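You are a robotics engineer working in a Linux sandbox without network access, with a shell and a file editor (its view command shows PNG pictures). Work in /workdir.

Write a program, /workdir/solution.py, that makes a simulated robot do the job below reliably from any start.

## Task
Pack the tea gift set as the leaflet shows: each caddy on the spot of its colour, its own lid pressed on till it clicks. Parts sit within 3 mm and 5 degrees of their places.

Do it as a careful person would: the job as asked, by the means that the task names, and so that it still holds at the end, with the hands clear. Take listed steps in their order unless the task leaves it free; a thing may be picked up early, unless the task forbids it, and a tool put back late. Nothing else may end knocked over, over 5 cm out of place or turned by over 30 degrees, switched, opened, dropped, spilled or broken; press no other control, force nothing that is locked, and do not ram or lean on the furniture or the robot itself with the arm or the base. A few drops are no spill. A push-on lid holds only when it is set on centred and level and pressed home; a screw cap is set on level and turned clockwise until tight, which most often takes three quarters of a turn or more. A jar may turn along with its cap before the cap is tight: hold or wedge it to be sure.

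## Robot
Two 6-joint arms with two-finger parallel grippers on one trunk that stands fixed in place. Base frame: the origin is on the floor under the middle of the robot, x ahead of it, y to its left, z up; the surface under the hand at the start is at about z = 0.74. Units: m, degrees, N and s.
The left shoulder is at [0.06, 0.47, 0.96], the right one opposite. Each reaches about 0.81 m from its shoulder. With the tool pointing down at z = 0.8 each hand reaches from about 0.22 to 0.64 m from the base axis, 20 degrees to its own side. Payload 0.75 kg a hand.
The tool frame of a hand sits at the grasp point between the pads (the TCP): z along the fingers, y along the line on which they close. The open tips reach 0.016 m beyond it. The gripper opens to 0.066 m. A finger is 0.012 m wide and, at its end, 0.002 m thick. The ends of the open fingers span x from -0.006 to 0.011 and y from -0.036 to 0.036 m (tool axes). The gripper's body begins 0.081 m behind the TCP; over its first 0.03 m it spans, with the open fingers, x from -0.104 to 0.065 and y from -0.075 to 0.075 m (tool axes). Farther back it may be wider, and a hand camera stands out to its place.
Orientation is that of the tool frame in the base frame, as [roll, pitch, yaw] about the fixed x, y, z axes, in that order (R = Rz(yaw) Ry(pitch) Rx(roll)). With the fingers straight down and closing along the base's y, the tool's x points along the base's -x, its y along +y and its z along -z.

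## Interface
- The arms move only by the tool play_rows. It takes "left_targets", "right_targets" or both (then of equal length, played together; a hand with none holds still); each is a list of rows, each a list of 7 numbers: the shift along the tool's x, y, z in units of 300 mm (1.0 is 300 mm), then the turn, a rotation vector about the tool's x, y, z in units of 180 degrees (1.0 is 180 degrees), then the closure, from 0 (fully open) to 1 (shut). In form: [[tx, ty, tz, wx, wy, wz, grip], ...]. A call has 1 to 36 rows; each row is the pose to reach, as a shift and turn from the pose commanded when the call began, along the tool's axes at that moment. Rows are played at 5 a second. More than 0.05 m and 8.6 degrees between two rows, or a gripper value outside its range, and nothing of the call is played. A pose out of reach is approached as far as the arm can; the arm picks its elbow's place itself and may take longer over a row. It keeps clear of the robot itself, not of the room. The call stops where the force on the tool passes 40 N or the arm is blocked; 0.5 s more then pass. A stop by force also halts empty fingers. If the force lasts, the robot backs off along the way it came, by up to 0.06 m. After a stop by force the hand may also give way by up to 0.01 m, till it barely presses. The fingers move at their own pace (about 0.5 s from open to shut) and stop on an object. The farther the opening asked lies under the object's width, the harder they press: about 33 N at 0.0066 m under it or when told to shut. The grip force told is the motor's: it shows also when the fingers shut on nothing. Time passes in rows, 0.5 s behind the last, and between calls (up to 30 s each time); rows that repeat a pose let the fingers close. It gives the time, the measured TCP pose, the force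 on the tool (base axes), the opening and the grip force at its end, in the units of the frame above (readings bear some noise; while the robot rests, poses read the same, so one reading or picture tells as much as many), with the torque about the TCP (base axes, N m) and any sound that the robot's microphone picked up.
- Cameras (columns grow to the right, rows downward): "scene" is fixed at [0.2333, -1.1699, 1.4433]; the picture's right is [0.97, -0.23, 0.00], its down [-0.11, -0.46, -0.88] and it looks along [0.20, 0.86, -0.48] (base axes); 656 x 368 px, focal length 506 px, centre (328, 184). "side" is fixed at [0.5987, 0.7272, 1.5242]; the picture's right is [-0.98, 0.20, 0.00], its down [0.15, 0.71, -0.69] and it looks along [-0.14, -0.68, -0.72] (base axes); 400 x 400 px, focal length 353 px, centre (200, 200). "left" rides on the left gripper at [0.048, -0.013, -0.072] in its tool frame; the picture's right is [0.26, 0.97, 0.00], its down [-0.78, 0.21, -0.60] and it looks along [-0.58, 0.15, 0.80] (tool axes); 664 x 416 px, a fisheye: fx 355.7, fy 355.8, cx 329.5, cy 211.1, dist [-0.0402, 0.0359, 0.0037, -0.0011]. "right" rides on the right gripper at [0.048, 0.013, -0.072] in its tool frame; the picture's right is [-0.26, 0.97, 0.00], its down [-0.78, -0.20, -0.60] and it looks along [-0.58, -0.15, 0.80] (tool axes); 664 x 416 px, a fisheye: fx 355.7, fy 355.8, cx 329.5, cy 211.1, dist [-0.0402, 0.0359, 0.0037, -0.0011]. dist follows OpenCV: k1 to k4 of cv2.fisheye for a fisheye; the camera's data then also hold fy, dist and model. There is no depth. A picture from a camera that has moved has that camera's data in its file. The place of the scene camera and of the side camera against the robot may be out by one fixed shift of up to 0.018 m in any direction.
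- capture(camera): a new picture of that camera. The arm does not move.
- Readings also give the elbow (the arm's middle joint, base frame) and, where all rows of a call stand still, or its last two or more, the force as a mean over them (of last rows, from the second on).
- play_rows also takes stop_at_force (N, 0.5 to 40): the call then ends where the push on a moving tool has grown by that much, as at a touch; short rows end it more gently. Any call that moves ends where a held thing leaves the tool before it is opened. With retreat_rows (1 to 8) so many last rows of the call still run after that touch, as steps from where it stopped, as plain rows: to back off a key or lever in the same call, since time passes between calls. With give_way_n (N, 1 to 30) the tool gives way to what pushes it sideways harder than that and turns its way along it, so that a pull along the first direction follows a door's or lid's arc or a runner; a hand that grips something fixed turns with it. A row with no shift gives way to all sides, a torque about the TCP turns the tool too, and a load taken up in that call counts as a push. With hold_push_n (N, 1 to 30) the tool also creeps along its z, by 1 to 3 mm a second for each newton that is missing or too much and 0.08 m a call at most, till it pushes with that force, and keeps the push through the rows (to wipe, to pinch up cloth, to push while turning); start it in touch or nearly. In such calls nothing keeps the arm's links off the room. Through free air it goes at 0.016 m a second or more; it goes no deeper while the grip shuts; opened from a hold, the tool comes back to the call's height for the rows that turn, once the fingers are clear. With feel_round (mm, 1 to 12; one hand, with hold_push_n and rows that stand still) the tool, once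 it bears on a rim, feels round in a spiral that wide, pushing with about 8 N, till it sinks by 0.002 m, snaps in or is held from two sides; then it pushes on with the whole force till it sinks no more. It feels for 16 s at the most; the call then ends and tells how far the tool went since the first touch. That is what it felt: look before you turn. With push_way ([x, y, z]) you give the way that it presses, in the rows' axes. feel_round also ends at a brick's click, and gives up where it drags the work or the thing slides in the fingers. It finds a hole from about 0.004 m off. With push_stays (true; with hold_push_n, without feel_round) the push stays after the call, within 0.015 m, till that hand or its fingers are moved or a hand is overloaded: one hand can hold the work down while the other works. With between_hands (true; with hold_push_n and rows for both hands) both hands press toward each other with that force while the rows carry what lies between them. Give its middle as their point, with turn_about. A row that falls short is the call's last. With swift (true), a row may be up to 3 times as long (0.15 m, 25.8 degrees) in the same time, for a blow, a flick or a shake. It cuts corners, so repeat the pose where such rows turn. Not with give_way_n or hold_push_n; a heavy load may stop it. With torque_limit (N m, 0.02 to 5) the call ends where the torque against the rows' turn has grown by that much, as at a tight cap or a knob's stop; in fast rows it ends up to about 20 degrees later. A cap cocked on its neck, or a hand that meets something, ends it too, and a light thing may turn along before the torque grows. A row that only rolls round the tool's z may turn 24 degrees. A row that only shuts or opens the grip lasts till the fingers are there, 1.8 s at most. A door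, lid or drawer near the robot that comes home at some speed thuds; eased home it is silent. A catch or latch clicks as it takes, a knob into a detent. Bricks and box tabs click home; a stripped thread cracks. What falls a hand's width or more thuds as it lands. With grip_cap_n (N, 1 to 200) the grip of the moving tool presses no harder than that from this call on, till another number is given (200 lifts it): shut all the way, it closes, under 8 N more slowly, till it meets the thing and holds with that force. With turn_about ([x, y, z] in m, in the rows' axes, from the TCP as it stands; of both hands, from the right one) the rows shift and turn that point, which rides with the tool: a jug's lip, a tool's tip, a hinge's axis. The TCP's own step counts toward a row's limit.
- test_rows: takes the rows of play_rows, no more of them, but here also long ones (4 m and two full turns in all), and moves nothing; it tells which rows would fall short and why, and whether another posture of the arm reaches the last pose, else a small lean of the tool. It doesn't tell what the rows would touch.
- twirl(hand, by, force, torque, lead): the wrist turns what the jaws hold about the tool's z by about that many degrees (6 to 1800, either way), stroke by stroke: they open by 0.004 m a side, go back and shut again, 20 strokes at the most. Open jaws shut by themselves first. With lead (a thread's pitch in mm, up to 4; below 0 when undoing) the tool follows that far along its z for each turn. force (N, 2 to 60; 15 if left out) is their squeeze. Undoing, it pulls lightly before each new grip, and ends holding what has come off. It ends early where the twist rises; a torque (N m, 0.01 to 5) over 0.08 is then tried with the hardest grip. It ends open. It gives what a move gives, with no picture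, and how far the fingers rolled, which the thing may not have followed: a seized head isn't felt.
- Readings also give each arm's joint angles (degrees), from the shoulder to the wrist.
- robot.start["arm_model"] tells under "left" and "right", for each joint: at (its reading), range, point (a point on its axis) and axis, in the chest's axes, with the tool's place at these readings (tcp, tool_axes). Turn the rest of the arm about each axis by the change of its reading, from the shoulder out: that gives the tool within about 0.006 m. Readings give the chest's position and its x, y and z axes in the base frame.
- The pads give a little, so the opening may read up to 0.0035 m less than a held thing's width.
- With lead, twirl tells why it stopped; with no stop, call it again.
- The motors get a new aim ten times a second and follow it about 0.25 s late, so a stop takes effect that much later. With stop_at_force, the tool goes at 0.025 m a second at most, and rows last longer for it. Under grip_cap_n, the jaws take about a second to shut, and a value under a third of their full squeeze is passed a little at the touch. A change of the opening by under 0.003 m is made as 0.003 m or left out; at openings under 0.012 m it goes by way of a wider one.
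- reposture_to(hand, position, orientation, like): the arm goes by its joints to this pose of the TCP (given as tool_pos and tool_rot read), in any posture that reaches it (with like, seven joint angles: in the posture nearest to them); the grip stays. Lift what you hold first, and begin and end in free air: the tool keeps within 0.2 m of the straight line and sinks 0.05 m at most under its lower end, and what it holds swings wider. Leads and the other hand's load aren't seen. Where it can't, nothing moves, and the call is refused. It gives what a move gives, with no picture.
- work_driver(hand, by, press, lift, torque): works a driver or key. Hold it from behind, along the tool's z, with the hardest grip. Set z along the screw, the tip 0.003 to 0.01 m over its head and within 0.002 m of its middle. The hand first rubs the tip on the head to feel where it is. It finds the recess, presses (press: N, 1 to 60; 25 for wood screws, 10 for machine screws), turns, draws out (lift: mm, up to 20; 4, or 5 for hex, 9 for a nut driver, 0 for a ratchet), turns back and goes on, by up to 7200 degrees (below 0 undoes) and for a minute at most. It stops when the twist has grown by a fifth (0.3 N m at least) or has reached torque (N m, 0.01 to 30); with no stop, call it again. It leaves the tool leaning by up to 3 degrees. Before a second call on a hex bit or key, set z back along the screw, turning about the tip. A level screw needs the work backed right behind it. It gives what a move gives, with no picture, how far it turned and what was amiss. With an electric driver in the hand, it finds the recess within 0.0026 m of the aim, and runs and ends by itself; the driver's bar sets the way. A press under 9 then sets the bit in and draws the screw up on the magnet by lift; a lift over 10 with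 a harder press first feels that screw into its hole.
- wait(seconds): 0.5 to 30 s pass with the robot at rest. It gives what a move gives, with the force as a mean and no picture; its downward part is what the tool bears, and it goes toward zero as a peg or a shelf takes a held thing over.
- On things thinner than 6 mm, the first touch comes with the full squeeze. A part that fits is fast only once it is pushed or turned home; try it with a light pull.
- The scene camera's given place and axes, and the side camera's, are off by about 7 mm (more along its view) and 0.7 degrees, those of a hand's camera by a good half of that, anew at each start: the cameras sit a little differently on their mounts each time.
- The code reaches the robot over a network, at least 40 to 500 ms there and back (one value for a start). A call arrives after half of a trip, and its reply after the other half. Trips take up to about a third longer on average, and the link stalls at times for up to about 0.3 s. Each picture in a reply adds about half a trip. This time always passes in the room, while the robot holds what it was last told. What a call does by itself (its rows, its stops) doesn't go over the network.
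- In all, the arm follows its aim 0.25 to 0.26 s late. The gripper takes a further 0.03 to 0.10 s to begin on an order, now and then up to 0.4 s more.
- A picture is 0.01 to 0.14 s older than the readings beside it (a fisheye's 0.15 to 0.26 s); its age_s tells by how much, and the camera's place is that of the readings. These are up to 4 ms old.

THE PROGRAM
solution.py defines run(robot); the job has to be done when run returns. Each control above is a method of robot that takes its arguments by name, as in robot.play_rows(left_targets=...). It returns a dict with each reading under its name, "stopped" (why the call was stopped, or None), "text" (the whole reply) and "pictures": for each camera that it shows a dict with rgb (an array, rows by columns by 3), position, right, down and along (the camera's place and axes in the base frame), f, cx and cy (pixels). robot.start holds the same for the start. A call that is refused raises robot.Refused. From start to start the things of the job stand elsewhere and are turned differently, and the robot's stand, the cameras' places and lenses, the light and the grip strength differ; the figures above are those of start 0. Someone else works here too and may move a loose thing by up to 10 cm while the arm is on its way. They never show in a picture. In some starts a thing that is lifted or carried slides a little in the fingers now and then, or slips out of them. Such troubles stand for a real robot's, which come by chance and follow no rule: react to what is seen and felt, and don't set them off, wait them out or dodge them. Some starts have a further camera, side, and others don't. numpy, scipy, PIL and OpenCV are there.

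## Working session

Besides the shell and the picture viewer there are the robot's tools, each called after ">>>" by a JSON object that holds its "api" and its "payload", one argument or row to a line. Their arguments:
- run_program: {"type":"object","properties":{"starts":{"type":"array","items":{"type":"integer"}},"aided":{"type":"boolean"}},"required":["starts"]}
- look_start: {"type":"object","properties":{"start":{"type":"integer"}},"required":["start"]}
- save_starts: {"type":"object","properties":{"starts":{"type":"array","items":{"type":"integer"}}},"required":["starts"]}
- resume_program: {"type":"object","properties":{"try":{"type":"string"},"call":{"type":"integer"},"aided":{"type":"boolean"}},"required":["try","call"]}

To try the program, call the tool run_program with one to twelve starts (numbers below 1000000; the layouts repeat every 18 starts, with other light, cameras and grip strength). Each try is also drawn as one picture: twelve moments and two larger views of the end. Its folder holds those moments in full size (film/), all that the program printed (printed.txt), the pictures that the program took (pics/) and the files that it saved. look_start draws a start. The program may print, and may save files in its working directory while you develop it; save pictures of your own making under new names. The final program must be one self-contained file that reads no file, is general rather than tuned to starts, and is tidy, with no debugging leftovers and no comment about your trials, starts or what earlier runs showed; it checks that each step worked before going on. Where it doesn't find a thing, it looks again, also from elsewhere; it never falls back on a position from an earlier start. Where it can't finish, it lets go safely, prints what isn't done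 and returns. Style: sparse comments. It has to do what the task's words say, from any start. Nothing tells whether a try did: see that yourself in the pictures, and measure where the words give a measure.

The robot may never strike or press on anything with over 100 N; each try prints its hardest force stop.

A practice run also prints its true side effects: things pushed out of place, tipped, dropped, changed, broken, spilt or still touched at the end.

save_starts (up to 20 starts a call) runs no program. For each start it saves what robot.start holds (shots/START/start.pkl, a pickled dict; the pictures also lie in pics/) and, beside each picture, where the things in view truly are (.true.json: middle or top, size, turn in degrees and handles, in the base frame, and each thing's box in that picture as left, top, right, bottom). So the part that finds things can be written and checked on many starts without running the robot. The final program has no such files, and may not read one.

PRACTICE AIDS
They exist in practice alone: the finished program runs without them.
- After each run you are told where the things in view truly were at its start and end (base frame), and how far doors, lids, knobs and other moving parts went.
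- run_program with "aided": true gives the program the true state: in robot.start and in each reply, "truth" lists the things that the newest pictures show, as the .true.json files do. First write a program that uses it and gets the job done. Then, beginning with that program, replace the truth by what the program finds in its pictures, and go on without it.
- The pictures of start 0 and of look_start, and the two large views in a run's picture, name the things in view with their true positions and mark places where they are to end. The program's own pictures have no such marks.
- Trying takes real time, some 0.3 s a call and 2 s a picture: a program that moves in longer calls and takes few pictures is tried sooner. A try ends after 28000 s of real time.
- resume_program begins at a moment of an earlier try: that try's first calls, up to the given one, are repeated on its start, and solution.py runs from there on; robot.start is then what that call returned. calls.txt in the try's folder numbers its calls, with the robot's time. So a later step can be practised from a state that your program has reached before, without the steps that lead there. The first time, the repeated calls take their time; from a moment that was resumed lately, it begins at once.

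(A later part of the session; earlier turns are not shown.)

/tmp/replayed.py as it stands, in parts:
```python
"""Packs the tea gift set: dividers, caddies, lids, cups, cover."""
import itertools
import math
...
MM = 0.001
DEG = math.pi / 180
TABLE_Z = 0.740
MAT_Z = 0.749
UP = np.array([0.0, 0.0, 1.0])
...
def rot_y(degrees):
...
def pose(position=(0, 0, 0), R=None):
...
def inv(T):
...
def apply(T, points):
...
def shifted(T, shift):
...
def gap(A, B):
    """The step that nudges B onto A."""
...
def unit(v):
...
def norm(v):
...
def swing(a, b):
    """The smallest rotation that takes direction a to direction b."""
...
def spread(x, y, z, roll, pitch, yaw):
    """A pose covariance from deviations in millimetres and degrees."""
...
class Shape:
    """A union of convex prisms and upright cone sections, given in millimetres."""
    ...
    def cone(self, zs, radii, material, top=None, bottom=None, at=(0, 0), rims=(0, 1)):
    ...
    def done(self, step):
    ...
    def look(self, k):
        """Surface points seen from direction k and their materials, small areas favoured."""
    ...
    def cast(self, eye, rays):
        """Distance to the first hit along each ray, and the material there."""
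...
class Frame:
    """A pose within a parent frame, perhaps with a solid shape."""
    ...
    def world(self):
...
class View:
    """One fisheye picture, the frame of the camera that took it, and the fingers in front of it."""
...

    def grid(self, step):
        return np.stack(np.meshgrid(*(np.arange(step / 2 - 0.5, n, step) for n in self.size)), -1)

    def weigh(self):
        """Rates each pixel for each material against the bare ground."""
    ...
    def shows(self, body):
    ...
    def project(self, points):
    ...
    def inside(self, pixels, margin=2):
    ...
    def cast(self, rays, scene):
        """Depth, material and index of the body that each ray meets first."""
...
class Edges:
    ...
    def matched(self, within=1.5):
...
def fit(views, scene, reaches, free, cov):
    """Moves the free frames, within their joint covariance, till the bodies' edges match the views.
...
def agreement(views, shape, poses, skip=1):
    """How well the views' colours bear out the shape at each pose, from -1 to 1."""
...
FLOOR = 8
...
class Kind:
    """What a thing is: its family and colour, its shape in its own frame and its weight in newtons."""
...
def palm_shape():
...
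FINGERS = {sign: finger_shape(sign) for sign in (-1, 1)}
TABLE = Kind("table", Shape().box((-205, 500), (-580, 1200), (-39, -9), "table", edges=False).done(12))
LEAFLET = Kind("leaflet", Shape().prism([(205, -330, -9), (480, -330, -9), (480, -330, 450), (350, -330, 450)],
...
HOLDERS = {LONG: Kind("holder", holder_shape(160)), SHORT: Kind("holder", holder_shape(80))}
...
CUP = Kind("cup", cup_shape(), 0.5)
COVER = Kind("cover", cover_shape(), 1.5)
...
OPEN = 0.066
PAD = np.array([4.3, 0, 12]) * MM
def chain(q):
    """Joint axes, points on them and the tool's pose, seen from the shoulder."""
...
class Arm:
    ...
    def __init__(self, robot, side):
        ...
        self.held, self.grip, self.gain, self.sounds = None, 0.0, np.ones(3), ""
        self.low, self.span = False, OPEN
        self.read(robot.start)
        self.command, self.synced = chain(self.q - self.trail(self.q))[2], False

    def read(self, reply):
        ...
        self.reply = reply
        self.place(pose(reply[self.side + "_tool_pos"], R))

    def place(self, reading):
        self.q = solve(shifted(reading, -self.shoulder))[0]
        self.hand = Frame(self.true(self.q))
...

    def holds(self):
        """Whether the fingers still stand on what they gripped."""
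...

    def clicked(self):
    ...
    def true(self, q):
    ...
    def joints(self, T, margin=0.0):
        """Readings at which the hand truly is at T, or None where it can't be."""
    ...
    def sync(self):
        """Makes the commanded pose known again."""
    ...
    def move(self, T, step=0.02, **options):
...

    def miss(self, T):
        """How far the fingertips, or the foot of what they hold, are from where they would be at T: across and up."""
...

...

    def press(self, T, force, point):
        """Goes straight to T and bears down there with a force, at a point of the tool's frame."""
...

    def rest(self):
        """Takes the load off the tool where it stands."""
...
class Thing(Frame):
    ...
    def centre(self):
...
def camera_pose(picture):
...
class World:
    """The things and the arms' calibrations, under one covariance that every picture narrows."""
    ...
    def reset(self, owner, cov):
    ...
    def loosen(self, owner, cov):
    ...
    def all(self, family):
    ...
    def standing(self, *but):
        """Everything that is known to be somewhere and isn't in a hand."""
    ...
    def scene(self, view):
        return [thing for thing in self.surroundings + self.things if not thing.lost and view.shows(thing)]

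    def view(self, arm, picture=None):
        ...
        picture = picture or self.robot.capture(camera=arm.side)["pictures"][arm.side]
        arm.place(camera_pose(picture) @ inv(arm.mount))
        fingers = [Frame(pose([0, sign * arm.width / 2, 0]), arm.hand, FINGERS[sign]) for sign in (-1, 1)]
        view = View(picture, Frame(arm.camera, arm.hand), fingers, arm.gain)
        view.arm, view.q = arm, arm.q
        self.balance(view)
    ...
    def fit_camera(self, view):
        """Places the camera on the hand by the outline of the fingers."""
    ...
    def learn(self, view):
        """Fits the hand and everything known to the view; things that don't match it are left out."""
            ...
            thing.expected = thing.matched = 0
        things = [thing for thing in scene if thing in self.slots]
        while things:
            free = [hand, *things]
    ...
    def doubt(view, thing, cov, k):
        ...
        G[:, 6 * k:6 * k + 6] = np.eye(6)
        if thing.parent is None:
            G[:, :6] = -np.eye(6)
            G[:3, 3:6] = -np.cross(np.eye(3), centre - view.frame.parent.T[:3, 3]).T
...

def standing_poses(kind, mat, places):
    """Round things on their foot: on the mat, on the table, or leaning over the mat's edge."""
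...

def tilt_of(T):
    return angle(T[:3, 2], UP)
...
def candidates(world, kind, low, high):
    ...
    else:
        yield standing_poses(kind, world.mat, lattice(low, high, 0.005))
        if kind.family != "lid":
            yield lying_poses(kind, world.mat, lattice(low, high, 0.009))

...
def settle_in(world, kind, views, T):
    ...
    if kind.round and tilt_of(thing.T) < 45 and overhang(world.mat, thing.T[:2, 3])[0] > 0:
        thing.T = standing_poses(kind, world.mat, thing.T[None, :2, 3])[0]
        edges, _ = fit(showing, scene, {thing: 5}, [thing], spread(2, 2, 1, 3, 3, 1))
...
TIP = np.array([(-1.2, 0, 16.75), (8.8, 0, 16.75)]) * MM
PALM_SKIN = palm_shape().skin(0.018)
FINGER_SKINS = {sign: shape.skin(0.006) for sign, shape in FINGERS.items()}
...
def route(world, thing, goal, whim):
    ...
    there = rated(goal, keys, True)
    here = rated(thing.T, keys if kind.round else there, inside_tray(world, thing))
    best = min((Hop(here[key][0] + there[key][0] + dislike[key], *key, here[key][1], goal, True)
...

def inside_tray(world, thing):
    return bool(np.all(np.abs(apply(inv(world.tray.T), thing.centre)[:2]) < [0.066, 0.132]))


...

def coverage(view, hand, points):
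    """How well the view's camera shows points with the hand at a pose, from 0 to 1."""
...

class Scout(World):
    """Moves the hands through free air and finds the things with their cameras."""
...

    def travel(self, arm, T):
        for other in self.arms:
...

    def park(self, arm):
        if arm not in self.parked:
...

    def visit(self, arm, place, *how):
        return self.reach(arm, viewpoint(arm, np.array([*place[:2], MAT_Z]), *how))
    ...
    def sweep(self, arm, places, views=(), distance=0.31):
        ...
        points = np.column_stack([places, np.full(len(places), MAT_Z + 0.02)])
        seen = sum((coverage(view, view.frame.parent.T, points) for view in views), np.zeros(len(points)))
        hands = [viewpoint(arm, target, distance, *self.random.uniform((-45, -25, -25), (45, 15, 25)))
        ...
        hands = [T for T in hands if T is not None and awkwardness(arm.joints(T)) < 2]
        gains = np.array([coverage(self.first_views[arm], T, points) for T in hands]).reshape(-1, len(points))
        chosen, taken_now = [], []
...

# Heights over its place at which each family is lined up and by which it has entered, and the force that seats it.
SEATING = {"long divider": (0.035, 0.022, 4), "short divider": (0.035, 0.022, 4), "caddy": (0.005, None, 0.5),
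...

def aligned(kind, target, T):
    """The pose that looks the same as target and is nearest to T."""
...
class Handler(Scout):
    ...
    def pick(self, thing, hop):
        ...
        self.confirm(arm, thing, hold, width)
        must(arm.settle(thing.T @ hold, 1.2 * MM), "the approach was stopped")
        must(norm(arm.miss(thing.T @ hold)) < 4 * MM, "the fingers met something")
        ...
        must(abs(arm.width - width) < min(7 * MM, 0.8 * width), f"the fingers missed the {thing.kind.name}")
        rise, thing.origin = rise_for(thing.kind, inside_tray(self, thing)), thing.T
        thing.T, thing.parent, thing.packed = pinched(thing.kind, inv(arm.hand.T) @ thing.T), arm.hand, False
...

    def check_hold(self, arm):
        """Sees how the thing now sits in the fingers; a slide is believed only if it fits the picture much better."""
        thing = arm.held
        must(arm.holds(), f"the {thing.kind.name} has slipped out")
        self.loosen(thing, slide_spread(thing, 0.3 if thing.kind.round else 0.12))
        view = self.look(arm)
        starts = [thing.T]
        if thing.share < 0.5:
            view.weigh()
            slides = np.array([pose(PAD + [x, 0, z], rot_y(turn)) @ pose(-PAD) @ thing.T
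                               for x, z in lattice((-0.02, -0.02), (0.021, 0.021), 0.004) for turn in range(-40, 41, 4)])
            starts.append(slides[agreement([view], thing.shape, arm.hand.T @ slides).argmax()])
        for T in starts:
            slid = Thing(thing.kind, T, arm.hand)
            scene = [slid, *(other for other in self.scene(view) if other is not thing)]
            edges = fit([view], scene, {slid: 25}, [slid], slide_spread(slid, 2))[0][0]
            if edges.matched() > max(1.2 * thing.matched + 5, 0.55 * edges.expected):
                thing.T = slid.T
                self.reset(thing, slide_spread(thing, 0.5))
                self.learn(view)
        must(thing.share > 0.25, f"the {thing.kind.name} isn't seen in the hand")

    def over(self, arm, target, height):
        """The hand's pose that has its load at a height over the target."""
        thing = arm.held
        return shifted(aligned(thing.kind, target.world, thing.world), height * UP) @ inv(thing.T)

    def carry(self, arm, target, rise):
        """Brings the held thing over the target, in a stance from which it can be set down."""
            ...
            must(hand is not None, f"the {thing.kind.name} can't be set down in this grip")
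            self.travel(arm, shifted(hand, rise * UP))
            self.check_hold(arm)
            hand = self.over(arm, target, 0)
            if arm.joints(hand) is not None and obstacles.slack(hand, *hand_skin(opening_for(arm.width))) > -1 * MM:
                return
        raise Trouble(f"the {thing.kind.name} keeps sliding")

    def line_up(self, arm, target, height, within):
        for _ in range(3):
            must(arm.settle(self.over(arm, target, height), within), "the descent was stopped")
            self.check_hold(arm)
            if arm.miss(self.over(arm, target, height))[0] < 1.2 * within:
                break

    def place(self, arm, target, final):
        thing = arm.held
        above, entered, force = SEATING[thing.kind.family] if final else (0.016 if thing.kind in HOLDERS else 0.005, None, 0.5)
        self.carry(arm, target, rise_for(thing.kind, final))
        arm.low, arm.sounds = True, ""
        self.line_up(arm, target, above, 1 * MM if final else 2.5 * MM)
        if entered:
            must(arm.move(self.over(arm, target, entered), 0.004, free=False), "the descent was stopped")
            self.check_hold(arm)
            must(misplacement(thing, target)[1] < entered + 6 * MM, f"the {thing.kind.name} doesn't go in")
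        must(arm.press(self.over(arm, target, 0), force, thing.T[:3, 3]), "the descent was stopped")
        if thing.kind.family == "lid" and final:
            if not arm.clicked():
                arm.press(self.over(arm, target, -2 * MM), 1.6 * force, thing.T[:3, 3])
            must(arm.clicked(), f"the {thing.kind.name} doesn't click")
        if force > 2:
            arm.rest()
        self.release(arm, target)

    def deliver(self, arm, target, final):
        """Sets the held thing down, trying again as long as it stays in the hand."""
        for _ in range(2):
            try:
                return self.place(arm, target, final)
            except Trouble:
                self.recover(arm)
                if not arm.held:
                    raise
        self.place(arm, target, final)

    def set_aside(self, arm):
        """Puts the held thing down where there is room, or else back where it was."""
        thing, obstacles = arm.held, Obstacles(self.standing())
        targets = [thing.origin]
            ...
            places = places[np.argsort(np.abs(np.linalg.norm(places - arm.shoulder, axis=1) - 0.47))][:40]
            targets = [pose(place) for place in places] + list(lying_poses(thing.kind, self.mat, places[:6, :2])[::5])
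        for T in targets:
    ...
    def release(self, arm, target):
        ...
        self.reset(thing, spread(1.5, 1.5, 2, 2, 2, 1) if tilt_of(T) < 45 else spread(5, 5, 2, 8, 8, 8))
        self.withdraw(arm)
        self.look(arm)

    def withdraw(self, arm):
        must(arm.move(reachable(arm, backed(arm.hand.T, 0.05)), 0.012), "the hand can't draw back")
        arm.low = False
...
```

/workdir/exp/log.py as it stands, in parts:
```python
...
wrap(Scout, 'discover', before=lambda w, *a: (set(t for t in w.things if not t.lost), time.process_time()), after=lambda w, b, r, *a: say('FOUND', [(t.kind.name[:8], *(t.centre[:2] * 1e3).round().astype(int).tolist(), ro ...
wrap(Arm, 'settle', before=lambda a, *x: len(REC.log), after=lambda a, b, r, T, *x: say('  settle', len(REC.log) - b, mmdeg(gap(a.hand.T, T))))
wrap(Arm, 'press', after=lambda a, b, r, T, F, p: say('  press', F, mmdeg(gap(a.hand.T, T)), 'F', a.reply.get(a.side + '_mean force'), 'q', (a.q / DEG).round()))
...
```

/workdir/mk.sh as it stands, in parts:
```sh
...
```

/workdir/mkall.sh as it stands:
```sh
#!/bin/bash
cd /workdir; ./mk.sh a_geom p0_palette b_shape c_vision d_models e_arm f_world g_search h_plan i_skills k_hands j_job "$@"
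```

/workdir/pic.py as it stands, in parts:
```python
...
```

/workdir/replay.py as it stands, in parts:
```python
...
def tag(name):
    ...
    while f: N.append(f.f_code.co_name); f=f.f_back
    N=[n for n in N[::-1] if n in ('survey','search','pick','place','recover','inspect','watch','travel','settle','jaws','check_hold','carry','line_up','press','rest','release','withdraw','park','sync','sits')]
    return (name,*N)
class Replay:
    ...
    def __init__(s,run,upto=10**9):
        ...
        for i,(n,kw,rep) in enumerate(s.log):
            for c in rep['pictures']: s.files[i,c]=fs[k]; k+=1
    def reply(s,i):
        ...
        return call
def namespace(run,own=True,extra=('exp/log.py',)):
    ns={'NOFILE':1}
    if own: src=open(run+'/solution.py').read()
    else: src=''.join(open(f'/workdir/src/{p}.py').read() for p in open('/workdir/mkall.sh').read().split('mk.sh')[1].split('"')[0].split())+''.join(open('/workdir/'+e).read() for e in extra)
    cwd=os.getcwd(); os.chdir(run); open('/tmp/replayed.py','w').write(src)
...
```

```bash
cd /workdir && python - <<'E'
def edit(path, *pairs):
    p='/workdir/src/'+path+'.py'; s=open(p).read()
    for a,b in zip(pairs[::2],pairs[1::2]):
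        assert s.count(a)==1,(path,a,s.count(a))
        s=s.replace(a,b)
    open(p,'w').write(s)
open('/workdir/ed.py','w').write('''def edit(path, *pairs):
    p='/workdir/src/'+path+'.py' if '/' not in path else '/workdir/'+path; s=open(p).read()
    for a,b in zip(pairs[::2],pairs[1::2]):
        if isinstance(a,tuple):
            i=s.index(a[0]); j=s.index(a[1],i) if a[1] else len(s); s=s[:i]+b+s[j:]; continue
        assert s.count(a)==1,(path,a,s.count(a))
        s=s.replace(a,b)
    open(p,'w').write(s)
''')
from ed import edit
edit('a_geom','import itertools','import copy\nimport itertools')
edit('c_vision','''    def grid(self, step):''','''    def moved(self, hand):
        """The same camera and fingers with the hand at another pose."""
        view, hand = copy.copy(self), Frame(hand)
        view.frame = Frame(self.frame.T, hand)
        view.fingers = [Frame(finger.T, hand, finger.shape) for finger in self.fingers]
        return view

    def grid(self, step):''')
edit('d_models','''TABLE = Kind(''','''PALM = palm_shape()
FOREARM = Shape().cone((-50, 340), (50, 50), "hidden").done(12)
TABLE = Kind(''')
edit('e_arm','''        self.low, self.span = False, OPEN
''','''        self.low, self.span, self.bias = False, OPEN, np.zeros(3)
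''','''        self.place(pose(reply[self.side + "_tool_pos"], R))

    def place(self, reading):
''','''        self.place(pose(reply[self.side + "_tool_pos"] + self.bias, R))

    def refine(self, reading):
        """Takes the finer reading that comes with a picture."""
        self.bias += 0.15 * np.clip(reading[:3, 3] - self.shoulder - chain(self.q)[2][:3, 3], -MM, MM)
        self.place(reading)

    def place(self, reading):
''','''    def holds(self):''','''    def fingers(self):
        return [Frame(pose([0, sign * self.width / 2, 0]), self.hand, FINGERS[sign]) for sign in (-1, 1)]

    def body(self):
        elbow, wrist = apply(self.base, chain(self.q)[1][2:4])
        return [*self.fingers(), Frame(pose(), self.hand, PALM), Frame(pose(elbow, swing(UP, wrist - elbow)), None, FOREARM)]

    def holds(self):''',
('    def miss(self, T):','    def press('),'''    def marks(self):
        """The points of the hand's frame that have to be exact: the fingertips, or the foot of what they hold."""
        if not self.held:
            return PAD[None]
        ends = [0] if self.held.kind.round else [-1, 1]
        return apply(self.held.T, np.outer(ends, [self.held.shape.high[0], 0, 0]))

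    def miss(self, T):
        """How far the marks are from where they would be at T: across and up."""
        off = apply(self.hand.T, self.marks()) - apply(T, self.marks())
        return np.linalg.norm(off[:, :2], axis=1).max(), off[:, 2].mean()

    def trim(self, T, **options):
        """Takes out a small sideways miss with the wrist alone, which is finer than the heavy joints."""
        def errors(q):
            hand = self.true(q)
            return np.append((apply(hand, self.marks()) - apply(T, self.marks()))[:, :2], 0.04 * gap(hand, T)[3:])

        steps = 1e-3 * np.eye(6)[3:]
        J = np.column_stack([errors(self.q + step) - errors(self.q) for step in steps])
        return self.follow([self.q - np.linalg.lstsq(J, errors(self.q), rcond=None)[0] @ steps], **options)

    def settle(self, T, across, up, **options):
        """Goes straight to T and corrects what is left over, till the marks are within so much across and up."""
        for _ in range(7):
            miss, turn = self.miss(T), norm(gap(self.hand.T, T)[3:]) / DEG
            close = abs(miss[1]) < up and turn < 1.5
            if close and miss[0] < across:
                break
            if not (self.trim(T, **options) if close and miss[0] < 3.5 * MM else self.move(T, 0.012, **options)):
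                return False
        return True

''')
edit('f_world','''        return [thing for thing in self.surroundings + self.things if not thing.lost and view.shows(thing)]
''','''        bodies = [thing for thing in self.surroundings + self.things if not thing.lost] + self.other(view.arm).body()
        return [body for body in bodies if view.shows(body)]

    def other(self, arm):
        return self.arms[1 - self.arms.index(arm)]
''','''        arm.place(camera_pose(picture) @ inv(arm.mount))
        fingers = [Frame(pose([0, sign * arm.width / 2, 0]), arm.hand, FINGERS[sign]) for sign in (-1, 1)]
        view = View(picture, Frame(arm.camera, arm.hand), fingers, arm.gain)
''','''        arm.refine(camera_pose(picture) @ inv(arm.mount))
        view = View(picture, Frame(arm.camera, arm.hand), arm.fingers(), arm.gain)
''','''        things = [thing for thing in scene if thing in self.slots]
''','''        # A divider is edge-on to the camera of the hand that holds it.
        things = [thing for thing in scene if thing in self.slots and not (thing is arm.held and thing.kind in HOLDERS)]
''','''        if thing.parent is None:
            G[:, :6]''','''        if thing is not view.arm.held:
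            G[:, :6]''')
edit('h_plan','PALM_SKIN = palm_shape().skin','PALM_SKIN = PALM.skin')
edit('g_search',('def standing_poses(','def tilt_of('),'''def over_tray(tray, places):
    return np.all(np.abs((places - tray.T[:2, 3]) @ tray.T[:2, :2]) < [0.068, 0.134], -1)


def ground(world, places):
    """The height of the table, the mat or the tray's floor."""
    return np.where(overhang(world.mat, places)[0] > 0, TABLE_Z, MAT_Z + FLOOR * MM * over_tray(world.tray, places))


def standing_poses(kind, world, places):
    """Round things on their foot: level, or leaning over the mat's edge."""
    out, direction = overhang(world.mat, places)
    foot = kind.shape.cones[0, 4]
    leaning = (out > 0) & (out < foot)
    tilt = leaning * np.arcsin((MAT_Z - TABLE_Z) / (foot + out))
    poses = level_poses(places, [0], np.where(leaning, MAT_Z - out * np.tan(tilt), ground(world, places)))
    poses[:, :3, :3] = Rotation.from_rotvec(np.cross(UP, np.pad(direction, ((0, 0), (0, 1)))) * tilt[:, None]).as_matrix()
    return poses


def lying_poses(kind, world, places):
    lying = pose(R=rot_y(87 if kind is CUP else 90))
    yaws = range(0, 360, 20)
    return level_poses(places, yaws, np.tile(ground(world, places), len(yaws)) + 23.7 * MM) @ lying @ pose(-kind.shape.middle)


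''','yield standing_poses(kind, world.mat,','yield standing_poses(kind, world,','yield lying_poses(kind, world.mat,','yield lying_poses(kind, world,','thing.T = standing_poses(kind, world.mat,','thing.T = standing_poses(kind, world,')
edit('h_plan','lying_poses(kind, world.mat,','lying_poses(kind, world,',('\n\ndef inside_tray(',None),'',
 'inside_tray(world, thing))','over_tray(world.tray, thing.centre[:2]))')
edit('i_skills',('def coverage(','class Scout'),'''def coverage(view, points, bodies=(), steep=0.8):
    """How well the view shows points past the fingers and other bodies, from 0 to 1."""
    distance, rays = np.linalg.norm(points - view.eye, axis=1), unit(points - view.eye)
    clear = view.inside(view.project(points), 25) & (view.cast(rays, bodies)[0] > distance)
    return clear * np.minimum(0.33 / distance, 1) ** 2 * np.clip(-rays[:, 2] / steep, 0, 1) ** 2


''','coverage(view, view.frame.parent.T, points)','coverage(view, points)','coverage(self.first_views[arm], T, points)','coverage(self.first_views[arm].moved(T), points)',
('    def travel(','    def park('),'''    def obstacles(self, arm):
        other = self.other(arm)
        return Obstacles(self.standing() + self.unseen + other.body() + [other.held] * bool(other.held))

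    def travel(self, arm, T):
        self.park(self.other(arm))
        self.go(arm, T)

    def go(self, arm, T):
        if not arm.synced:
            arm.sync()
        path = way_to(arm, T, self.obstacles(arm))
        must(path, f"the {arm.side} hand has no free way")
        self.parked.discard(arm)
        must(arm.follow(path, hold=3), f"the {arm.side} arm was stopped on its way")

''','''    def visit(self, arm, place, *how):''','''    def assist(self, arm):
        """Brings the other hand's camera to where it sees this one's load from the side; tells whether it could."""
        helper, thing = self.other(arm), arm.held
        obstacles, body, skin = self.obstacles(helper), arm.body(), hand_skin(OPEN)[0]
        points = apply(thing.world, thing.shape.skin(0.03))

        def worth(T):
            view = self.first_views[helper].moved(T)
            facing = abs(unit(thing.centre - view.eye) @ thing.world[:3, 1])
            nearness = 0.27 / norm(thing.centre - view.eye)
            return coverage(view, points, body, 0.3).mean() * (0.3 + facing) * nearness - 0.1 * awkwardness(helper.joints(T))

        hands = [viewpoint(helper, thing.centre, *self.random.uniform((0.22, -60, 0, -20), (0.36, 60, 45, 20)), 0.1)
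                 for _ in range(80)]
        hands = [T for T in hands if T is not None and obstacles.slack(T, skin, np.full(len(skin), 0.025)) > 0
                 and helper.sign * (T[1, 3] - arm.hand.T[1, 3]) > 0.1]
        for T in sorted(hands, key=worth, reverse=True)[:5]:
            if worth(T) > 0.1 and way_to(helper, T, obstacles):
                self.go(helper, T)
                return True
        return False

    def visit(self, arm, place, *how):''')
edit('k_hands','inside_tray(self, thing)','over_tray(self.tray, thing.centre[:2])','lying_poses(thing.kind, self.mat,','lying_poses(thing.kind, self,',
'arm.settle(thing.T @ hold, 1.2 * MM)','arm.settle(thing.T @ hold, 1.3 * MM, 1.5 * MM)',
('    def check_hold(','    def over('),'''    def check_hold(self, arm):
        """Sees how the thing now sits in the fingers, also with the other hand's camera if that is at hand."""
        thing, helper = arm.held, self.other(arm)
        must(arm.holds(), f"the {thing.kind.name} has slipped out")
        self.loosen(thing, slide_spread(thing, 0.3))
        for eye in [arm] * (thing.kind not in HOLDERS) + [helper] * (helper not in self.parked):
            self.follow_slide(arm, self.look(eye))
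            must(thing.share > 0.25, f"the {thing.kind.name} isn't seen in the hand")

    def follow_slide(self, arm, view):
        """A slide in the fingers is believed only if it fits the picture much better."""
        thing = arm.held
        starts = [thing.T]
        if thing.share < 0.6:
            view.weigh()
            slides = np.array([pose(PAD + [x, 0, z], rot_y(turn)) @ pose(-PAD) @ thing.T
                               for x, z in lattice((-0.02, -0.02), (0.021, 0.021), 0.004) for turn in range(-40, 41, 4)])
            starts.append(slides[agreement([view], thing.shape, arm.hand.T @ slides).argmax()])
        for T in starts:
            slid = Thing(thing.kind, T, arm.hand)
            scene = [slid, *(other for other in self.scene(view) if other is not thing)]
            edges = fit([view], scene, {slid: 25}, [slid], slide_spread(slid, 2))[0][0]
            if edges.matched() > max(1.2 * thing.matched + 5, 0.55 * edges.expected):
                thing.T = slid.T
                self.reset(thing, slide_spread(thing, 0.5))
                self.learn(view)

''','''            self.travel(arm, shifted(hand, rise * UP))
            self.check_hold(arm)
''','''            self.travel(arm, shifted(hand, rise * UP))
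            if not thing.kind.round and arm.holds():
                self.assist(arm)
            self.check_hold(arm)
''',
('    def line_up(','    def deliver('),'''    def line_up(self, arm, target, height, within):
        for _ in range(3):
            must(arm.settle(self.over(arm, target, height), within, 1.5 * MM), "the descent was stopped")
            self.check_hold(arm)
            if arm.miss(self.over(arm, target, height))[0] < 1.3 * within:
                break

    def lowered(self, arm, target, height):
        """Like over, but keeping the fine turn of the wrist."""
        marks = arm.marks().mean(0)
        return shifted(arm.hand.T, apply(self.over(arm, target, height), marks) - apply(arm.hand.T, marks))

    def set_down(self, arm, target, within):
        self.line_up(arm, target, 5 * MM, 2.5 * MM)
        must(arm.settle(self.over(arm, target, -1 * MM), within, 2.2 * MM, free=False), "the descent was stopped")

    def slot_in(self, arm, target, above, entered):
        thing = arm.held
        self.line_up(arm, target, above, 0.9 * MM)
        must(arm.move(self.lowered(arm, target, entered), 0.004, free=False), "the descent was stopped")
        self.check_hold(arm)
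        must(misplacement(thing, target)[1] < entered + 6 * MM, f"the {thing.kind.name} doesn't go in")
        must(arm.press(self.over(arm, target, 0), 4, thing.T[:3, 3]), "the descent was stopped")
        arm.rest()

    def press_on(self, arm, target):
        """Presses a lid on till it clicks, and leaves the caddy right on its spot."""
        self.line_up(arm, target, 12.5 * MM, 0.8 * MM)
        lid, home = arm.held, self.lowered(arm, target, 0)
        arm.sounds = ""
        for force in (12, 20, 27):
            if arm.clicked() or not arm.press(home, force, lid.T[:3, 3]):
                break
        must(arm.clicked(), f"the {lid.kind.name} doesn't click")
        arm.rest()

    def place(self, arm, target, final):
        kind = arm.held.kind
        self.carry(arm, target, rise_for(kind, final))
        arm.low = True
        if final and kind.family == "lid":
            self.press_on(arm, target)
        elif kind in HOLDERS:
            self.slot_in(arm, target, *((0.035, 0.022) if final else (0.016, 0.005)))
        elif final and kind is COVER:
            self.slot_in(arm, target, 0.037, 0.022)
        else:
            self.set_down(arm, target, 1 * MM if final else 3 * MM)
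        self.release(arm, target)

''',('# Heights over its place','def aligned('),'',
'''        self.withdraw(arm)
        self.look(arm)
''','''        self.withdraw(arm)
        for eye in (arm, self.other(arm)):
            if eye not in self.parked:
                self.look(eye)
''')
edit('exp/log.py',"wrap(Arm, 'settle', before=lambda a, *x: len(REC.log), after=lambda a, b, r, T, *x: say('  settle', len(REC.log) - b, mmdeg(gap(a.hand.T, T))))",
"wrap(Arm, 'settle', before=lambda a, *x, **k: len(REC.log), after=lambda a, b, r, T, *x, **k: say('  settle', len(REC.log) - b, np.array(a.miss(T)) / MM, mmdeg(gap(a.hand.T, T))[3:]))\nwrap(Scout, 'assist', after=lambda w, b, r, arm: say(' assist', r, (w.other(arm).hand.T[:3, 3] * 1e3).round()))",
"'sync','sits')","'sync','sits','assist')")
edit('./replay.py',"'sync','sits')","'sync','sits','assist')")
E
./mkall.sh exp/log.py; export OMP_NUM_THREADS=1; python - <<'E' 2>&1 | cut -c1-700
import sys; sys.path.insert(0,'/workdir')
from replay import *
play('runs/015_start33',own=False,quiet=False,upto=75)
E
```

```text
2103 solution.py
[46 99s] FOUND [('cover', 576, -366, 0), ('long div', 478, -222, 0), ('short di', 363, -21, 0), ('short di', 403, -21, 0), ('short di', 323, -21, 0), ('green ca', 619, 308, 0), ('blue cad', 443, 284, 0), ('orange c', 302, 126, 0), ('black ca', 343, 300, 0), ('green li', 617, 390, 0), ('blue lid', 518, 364, 0), ('orange l', 517, 217, 0), ('black li', 339, 397, 0), ('cup', 594, 473, 88), ('cup', 438, 193, 0), ('cup', 358, 194, 0), ('cup', 598, 194, 0)] missing [] 41s
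[46 99s] MAT [-0.4 -0.3 -0.  -0.   0.   0. ] ['green', 'blue', 'orange', 'black'] worst [('est-true [ 0.1 -0.6 -1.4] tilt 0.1/0', 'cover'), ('est-true [ 0.3  1.2 -0.3] tilt 87.7/87', 'cup'), ('est-true [-0.8  0.3  0.1] tilt 0.1/0', 'black caddy')]
[46 99s] PICK long divider right lean 20 x -50 cost 0.8 final at [ 478. -222.  765.] q [ 39.  29. 110. -26.  27.  62.]
[48 134s]  watch 151/155 moved [-0.1 -0.   0.  -0.   0.  -0.1] est-true [-0.1 -0.4 -0.1] tilt 0.1/0
[50 142s]  watch 95/101 moved [ 0.  -0.1  0.   0.   0.   0.1] est-true [-0.1 -0.5 -0.1] tilt 0.1/0
[52 144s]  watch 145/151 moved [ 0.  0.  0.  0.  0. -0.] est-true [-0.1 -0.4 -0.1] tilt 0.1/0
[53 146s]   settle 1 [ 0.7 -0.2] [-0.1 -0.2 -0. ]
[54 148s]   jaws -5 -> 2.0 32.8 [ 0.2  2.7  0.6  0.6 -0.1  0. ]
[55 149s]  hold 145/151 moved [0. 0. 0. 0. 0. 0.] w 2.0 est-true [ 0.   2.3 -0.6] tilt 0.2/0
DIVERGED at 58 ('play_rows', 'place', 'carry', 'assist') ('capture', 'place', 'carry', 'check_hold')
```

```bash
cd /workdir && for r in 013_start36 013_start90 015_start28 015_start33; do echo $r; grep -A7 -E "PICK (long|short)" runs/$r/dev.txt | grep -E "PICK|jaws -|hold" | cut -c1-125 | sed 's/cost.*//' ; done; grep "jaws 4" runs/015_start28/dev.txt | head -5; python pic.py runs/015_start33 52,56,58,68
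```

```text
013_start36
[42 84s] PICK long divider right lean 28 x -35 
[51 131s]   jaws -5 -> 1.8 32.8 [-0.2 -0.1 -0.1  0.1  0.  -0.1]
[53 132s]  hold 40/49 moved [ 0.9  0.2 -0.5 -0.2  0.6  0.1] w 1.8 est-true [-0.6 -0.  -0.3] tilt 0.6/1
[55 140s]  hold 57/66 moved [ 0.6  0.2 -0.  -0.2  0.3 -0. ] w 1.8 est-true [-0.  -1.2 -0.4] tilt 0.5/0
[76 167s] PICK short divider right lean 10 x -24 
[84 185s]   jaws -5 -> 1.8 33.4 [ 0.2  0.7  0.2  0.1  0.  -0.2]
[86 186s]  hold 36/60 moved [-1.5  0.  -0.2 -0.  -0.5  0. ] w 1.8 est-true [-0.5  0.1  0.1] tilt 0.8/0
[88 194s]  hold 45/52 moved [-0.1  0.1  0.1 -0.1  0.  -0.1] w 1.8 est-true [0.  0.1 0.3] tilt 0.8/1
[104 214s] PICK short divider right lean 28 x -28 
[113 231s]   jaws -5 -> 1.8 32.8 [-0.3 -0.3  0.1 -0.   0.3 -0.2]
[115 232s]  hold 32/40 moved [-2.1 -0.  -0.1  0.  -1.3 -0.1] w 1.8 est-true [-0.2  0.8  1. ] tilt 1.2/0
[117 240s]  hold 42/52 moved [ 0.   0.1  0.2 -0.1 -0.  -0. ] w 1.8 est-true [ 0.8 -0.2  0.3] tilt 0.3/1
[127 255s] PICK short divider left lean 20 x -26 
[136 278s]   jaws -5 -> 1.8 33.6 [ 0.2 -0.9  0.4 -0.2  0.  -0.1]
[138 280s]  hold 20/46 moved [16.6 -0.5 17.7  0.3 28.2  0.1] w 1.8 est-true [ -1.6   2.9 -25.9] tilt 28.1/0
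[140 289s]  hold 16/31 moved [36.5  1.3  6.9 -0.2 35.9  0.5] w 1.8 est-true [  1.2   1.  -58.4] tilt 35.4/28
013_start90
[44 86s] PICK long divider right lean 28 x -35 
[53 133s]   jaws -5 -> 2.0 33.3 [ 0.4  0.4 -0.1  0.  -0.2 -0.1]
[55 135s]  hold 15/20 moved [-3.1 -1.   6.4  0.1  1.4 -0.1] w 2.0 est-true [ 5.1 -1.3 -5.1] tilt 1.7/1
[57 143s]  hold 40/48 moved [ 1.9  1.2 -3.7 -1.2 -0.9  0.3] w 2.0 est-true [ 0.1  1.5 -2.2] tilt 1.4/2
[72 162s] PICK short divider right lean 10 x -24 
[80 180s]   jaws -5 -> 2.0 33.3 [ 0.6  0.5  0.6  0.  -0.1 -0.6]
[82 182s]  hold 20/40 moved [13.4 -0.  24.1 -0.3 33.5  0. ] w 2.0 est-true [ -0.1  -0.6 -29.7] tilt 33.5/0
015_start28
[46 98s] PICK long divider right lean 20 x -50 
[55 146s]   jaws -5 -> 2.0 25.0 [ 0.5  0.6  0.3  0.1 -0.2  0.1]
[57 147s]  hold 42/42 moved [ 2.1  0.4  1.9 -0.4  3.   0.1] w 2.0 est-true [-2.4  0.3 -3.7] tilt 2.9/1
[59 154s]  hold 42/43 moved [-0.2  0.  -0.3 -0.  -0.1 -0. ] w 2.0 est-true [ 0.4 -1.3 -2.9] tilt 0.3/3
[81 185s] PICK long divider right lean 28 x -35 
[90 208s]   jaws -5 -> 2.0 25.0 [ 1.   0.1  0.2  0.4  0.  -0. ]
[92 210s]  hold 44/44 moved [-1.4 -0.2 -0.6  0.1  1.4  0. ] w 2.0 est-true [-0.4 -0.6 -2.4] tilt 5.2/7
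[94 213s]  hold 45/45 moved [-0.5  0.  -0.3 -0.  -0.4  0. ] w 2.0 est-true [ 0.  -1.2 -2.1] tilt 0.2/2
[103 226s] PICK short divider right lean 10 x -24 
[114 250s]   jaws -5 -> 2.0 25.1 [ 0.5 -0.4  0.1 -0.1 -0.1 -0.4]
[116 251s]  hold 36/48 moved [-0.  -0.  -0.4  0.  -0.3 -0.1] w 2.0 est-true [-1.   0.   0.2] tilt 0.3/0
[118 259s]  hold 34/35 moved [ 0.1  0.1  0.  -0.1  0.   0. ] w 2.0 est-true [-0.2 -0.2  0.2] tilt 0.3/0
[132 276s] PICK short divider right lean 20 x -38 
[142 294s]   jaws -5 -> 2.0 25.3 [-0.5 -0.8 -0.2 -0.1  0.  -0. ]
[144 296s]  hold 30/42 moved [-0.2  0.  -0.8 -0.1 -0.8 -0. ] w 2.0 est-true [-0.5  0.3  0.8] tilt 0.7/0
[146 304s]  hold 30/31 moved [-0.1  0.  -0.1 -0.  -0.2 -0. ] w 2.0 est-true [-0.1 -0.5  1.5] tilt 0.5/1
[160 322s] PICK short divider left lean 20 x -26 
[169 347s]   jaws -5 -> 2.0 25.4 [ 0.2 -0.8  0.2 -0.1 -0.1 -0.1]
[171 349s]  hold 50/53 moved [-0.6  0.  -0.4 -0.  -0.3 -0. ] w 2.0 est-true [-0.7 -0.1  0.3] tilt 0.4/0
[173 357s]  hold 31/35 moved [ 0.1 -0.  -0.   0.1 -0.   0. ] w 2.0 est-true [-0.7 -0.1  0.5] tilt 0.9/1
015_start33
[46 99s] PICK long divider right lean 20 x -50 
[54 148s]   jaws -5 -> 2.0 32.8 [ 0.2  2.7  0.6  0.6 -0.1  0. ]
[56 149s]  hold 43/46 moved [-2.8 -1.1 -4.4  0.3  3.2  0.1] w 2.0 est-true [2.  0.8 4.4] tilt 3.1/0
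[58 158s]  hold 45/47 moved [-3.2 -0.3  0.3  1.1 -2.7 -1.7] w 2.0 est-true [-1.3  4.4  6.1] tilt 3.7/3
[96 237s] PICK long divider right lean 28 x -35 
[104 258s]   jaws -5 -> 2.0 32.4 [-0.3  1.7  0.3  0.3  0.3  0. ]
[106 260s]  hold 35/49 moved [ 1.  -0.3 -0.8  0.1  3.2 -0.2] w 1.7 est-true [-0.1  2.1  9.6] tilt 3.5/2
[108 268s]  hold 49/57 moved [ 0.8 -0.7  3.3  0.8 -1.3 -2.2] w 1.7 est-true [-1.5  0.9  6.4] tilt 2.1/1
[126 295s] PICK long divider right lean 28 x -35 
[135 317s]   jaws -5 -> 2.0 33.1 [-0.1  0.5  0.2 -0.2 -0.  -0. ]
[137 319s]  hold 42/44 moved [ 1.  -1.7 -6.2  0.9 -0.2 -2. ] w 2.0 est-true [-1.2 -3.   4.1] tilt 1.9/1
[139 325s]  hold 50/50 moved [-0.4 -0.   0.1  0.  -0.3  0. ] w 2.0 est-true [-1.3 -3.3  4.4] tilt 0.2/2
[193 387s]   jaws 40 -> 46.6 24.7 [ 0.2 -0.2  0.3  0.3 -0.2  0. ]
[218 432s]   jaws 40 -> 46.9 25.0 [0.6 0.8 0.6 0.1 0.2 0.2]
[241 477s]   jaws 40 -> 46.9 24.6 [ 0.1 -0.1  0.4 -0.  -0.1 -0. ]
[259 515s]   jaws 40 -> 46.9 24.6 [ 1.9  1.8  0.8  0.1 -0.1  0. ]
[283 559s]   jaws 40 -> 46.9 24.5 [-0.3  0.7  0.2  0.   0.1  0. ]
```

View /workdir/v/r.png

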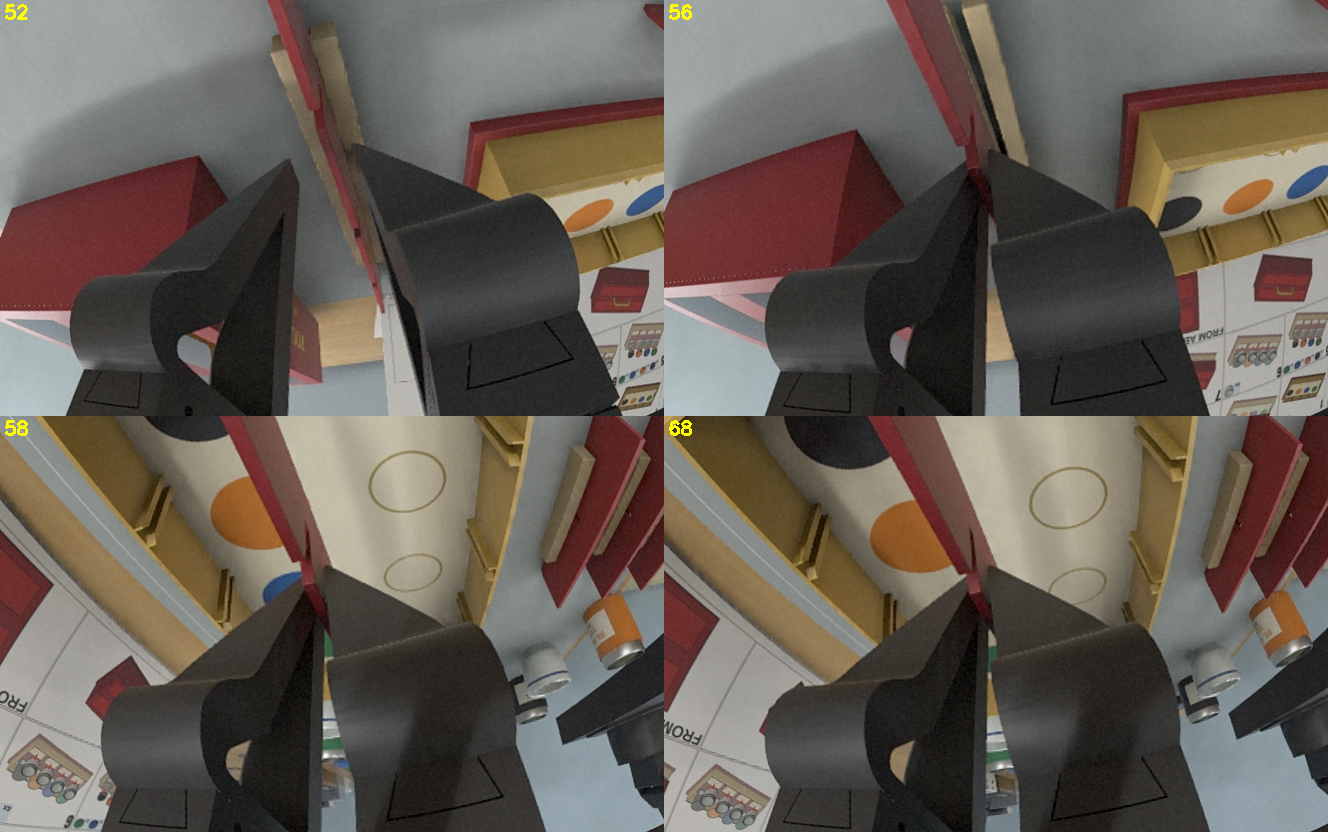

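```bash
cd /workdir && export OMP_NUM_THREADS=1 && cat > t28.py <<'E'
from replay import *
from dev import *
globals().update(load(*BASE))
np.set_printoptions(precision=1,suppress=True,linewidth=200)
def mmdeg(g): return np.r_[g[:3] / MM, g[3:] / DEG].round(1)
ims=[]
for run in sys.argv[1:]:
    R=Replay(run); w=World(R)
    for arm in w.arms:
        v=w.view(arm,R.start['pictures'][arm.side]); w.fit_camera(v); c0=arm.camera.copy(); print(run,arm.side,'start',mmdeg(gap(c0,arm.mount)))
        G=[]; V=[]
        for i,(n,k,rep) in enumerate(R.log[:46]):
            if n=='play_rows': arm.read(rep)
            if n=='capture' and k['camera']==arm.side:
                arm.camera=arm.mount.copy(); v=w.view(arm,R.reply(i)['pictures'][arm.side])
                e,_=fit([v], [], {finger: 40 for finger in v.fingers}, [v.frame], spread(3, 3, 3, 0.35, 0.35, 0.35)); G.append([*mmdeg(gap(v.frame.T,arm.mount)),sum(x.matched() for x in e),sum(x.expected for x in e),arm.width*1e3])
        G=np.array(G); print('   median',np.median(G,0),'std',G.std(0)); ims.append(drawv(v,e,1))
montage(ims[:4],2,'v/r.png',1.0)
E
python t28.py runs/015_start33 runs/015_start28 runs/013_start90 runs/013_start36
```

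```text
runs/015_start33 left start [-2.7 -0.6  7.6 -0.1 -0.2  0.1]
   median [-2.7 -0.6  7.6 -0.1 -0.2  0.1 95.  96.  66. ] std [0.  0.  0.  0.  0.  0.  1.2 0.  0. ]
runs/015_start33 right start [ 5.2 -1.  -0.5  0.2 -0.2 -1. ]
   median [ 7.   2.7 -7.3  0.1 -0.1  0.1 91.5 94.  66. ] std [0.7 1.5 2.7 0.1 0.  0.4 5.8 0.8 0. ]
runs/015_start28 left start [ 2.3 -3.5 -1.9 -0.2  0.1  0.2]
   median [ 2.3 -3.6 -1.9 -0.2  0.1  0.2 92.  95.  66. ] std [0.  0.1 0.1 0.  0.  0.  2.8 0.  0. ]
runs/015_start28 right start [-1.2  0.  -0.7  0.2  0.2  0. ]
   median [-1.2  0.1 -0.7  0.2  0.2  0.1 93.5 96.  66. ] std [0.  0.  0.  0.  0.  0.  2.2 0.4 0. ]
runs/013_start90 left start [-2.1  2.8  3.7  0.  -0.  -0.3]
   median [-2.1  2.8  3.7  0.   0.  -0.3 95.  96.  65.9] std [0.  0.  0.1 0.  0.  0.  0.7 0.  0. ]
runs/013_start90 right start [-7.7 -4.7  7.4  0.3 -0.3 -0.1]
   median [-7.8 -4.8  7.5  0.3 -0.3 -0.1 94.  96.  65.9] std [ 0.1  0.2  0.9  0.   0.1  0.1 14.6  0.4  0. ]
runs/013_start36 left start [ 5.4  1.2 -1.8  0.1  0.2 -0.2]
   median [ 5.4  1.2 -1.8  0.1  0.2 -0.2 93.5 96.  66.1] std [0.  0.1 0.1 0.  0.  0.  1.7 0.  0. ]
runs/013_start36 right start [ 5.1  1.4 -5.3 -0.1  0.2  0.2]
   median [ 5.1  1.3 -5.2 -0.1  0.2  0.1 93.  95.  66.1] std [0.6 1.2 2.1 0.1 0.  0.3 2.7 0.4 9.3]
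```

```bash
cd /workdir; ls; wc -l src/*; cat mkall.sh; cat ed.py
```

```text
anch.pkl
ba.py
bak
cal0.py
cal2.pkl
close.pkl
dev.py
dims.pkl
ed.py
exp
mk.sh
mkall.sh
mod.py
mod2.py
mont.py
moves.pkl
old_vision.py
pic.py
pics
replay.py
rp.py
runs
shots
solution.py
src
start0
t1.py
t10.py
t11.py
t12.py
t13.py
t14.py
t15.py
t16.py
t17.py
t18.py
t19.py
t2.py
t20.py
t21.py
t22.py
t23.py
t24.py
t25.py
t26.py
t27.py
t28.py
t3.py
t4.py
t5.py
t6.py
t7.py
t8.py
t9.py
tones.pkl
tr.py
v
   102 src/a_geom.py
   155 src/b_shape.py
   241 src/c_vision.py
   130 src/d_models.py
   241 src/e_arm.py
   181 src/f_world.py
   138 src/g_search.py
   247 src/h_plan.py
   203 src/i_skills.py
   108 src/j_job.py
   251 src/k_hands.py
   182 src/old_vision.py
    27 src/p0_palette.py
  2206 total
#!/bin/bash
cd /workdir; ./mk.sh a_geom p0_palette b_shape c_vision d_models e_arm f_world g_search h_plan i_skills k_hands j_job "$@"
def edit(path, *pairs):
    p='/workdir/src/'+path+'.py' if '/' not in path else '/workdir/'+path; s=open(p).read()
    for a,b in zip(pairs[::2],pairs[1::2]):
        if isinstance(a,tuple):
            i=s.index(a[0]); j=s.index(a[1],i) if a[1] else len(s); s=s[:i]+b+s[j:]; continue
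        assert s.count(a)==1,(path,a,s.count(a))
        s=s.replace(a,b)
    open(p,'w').write(s)
```

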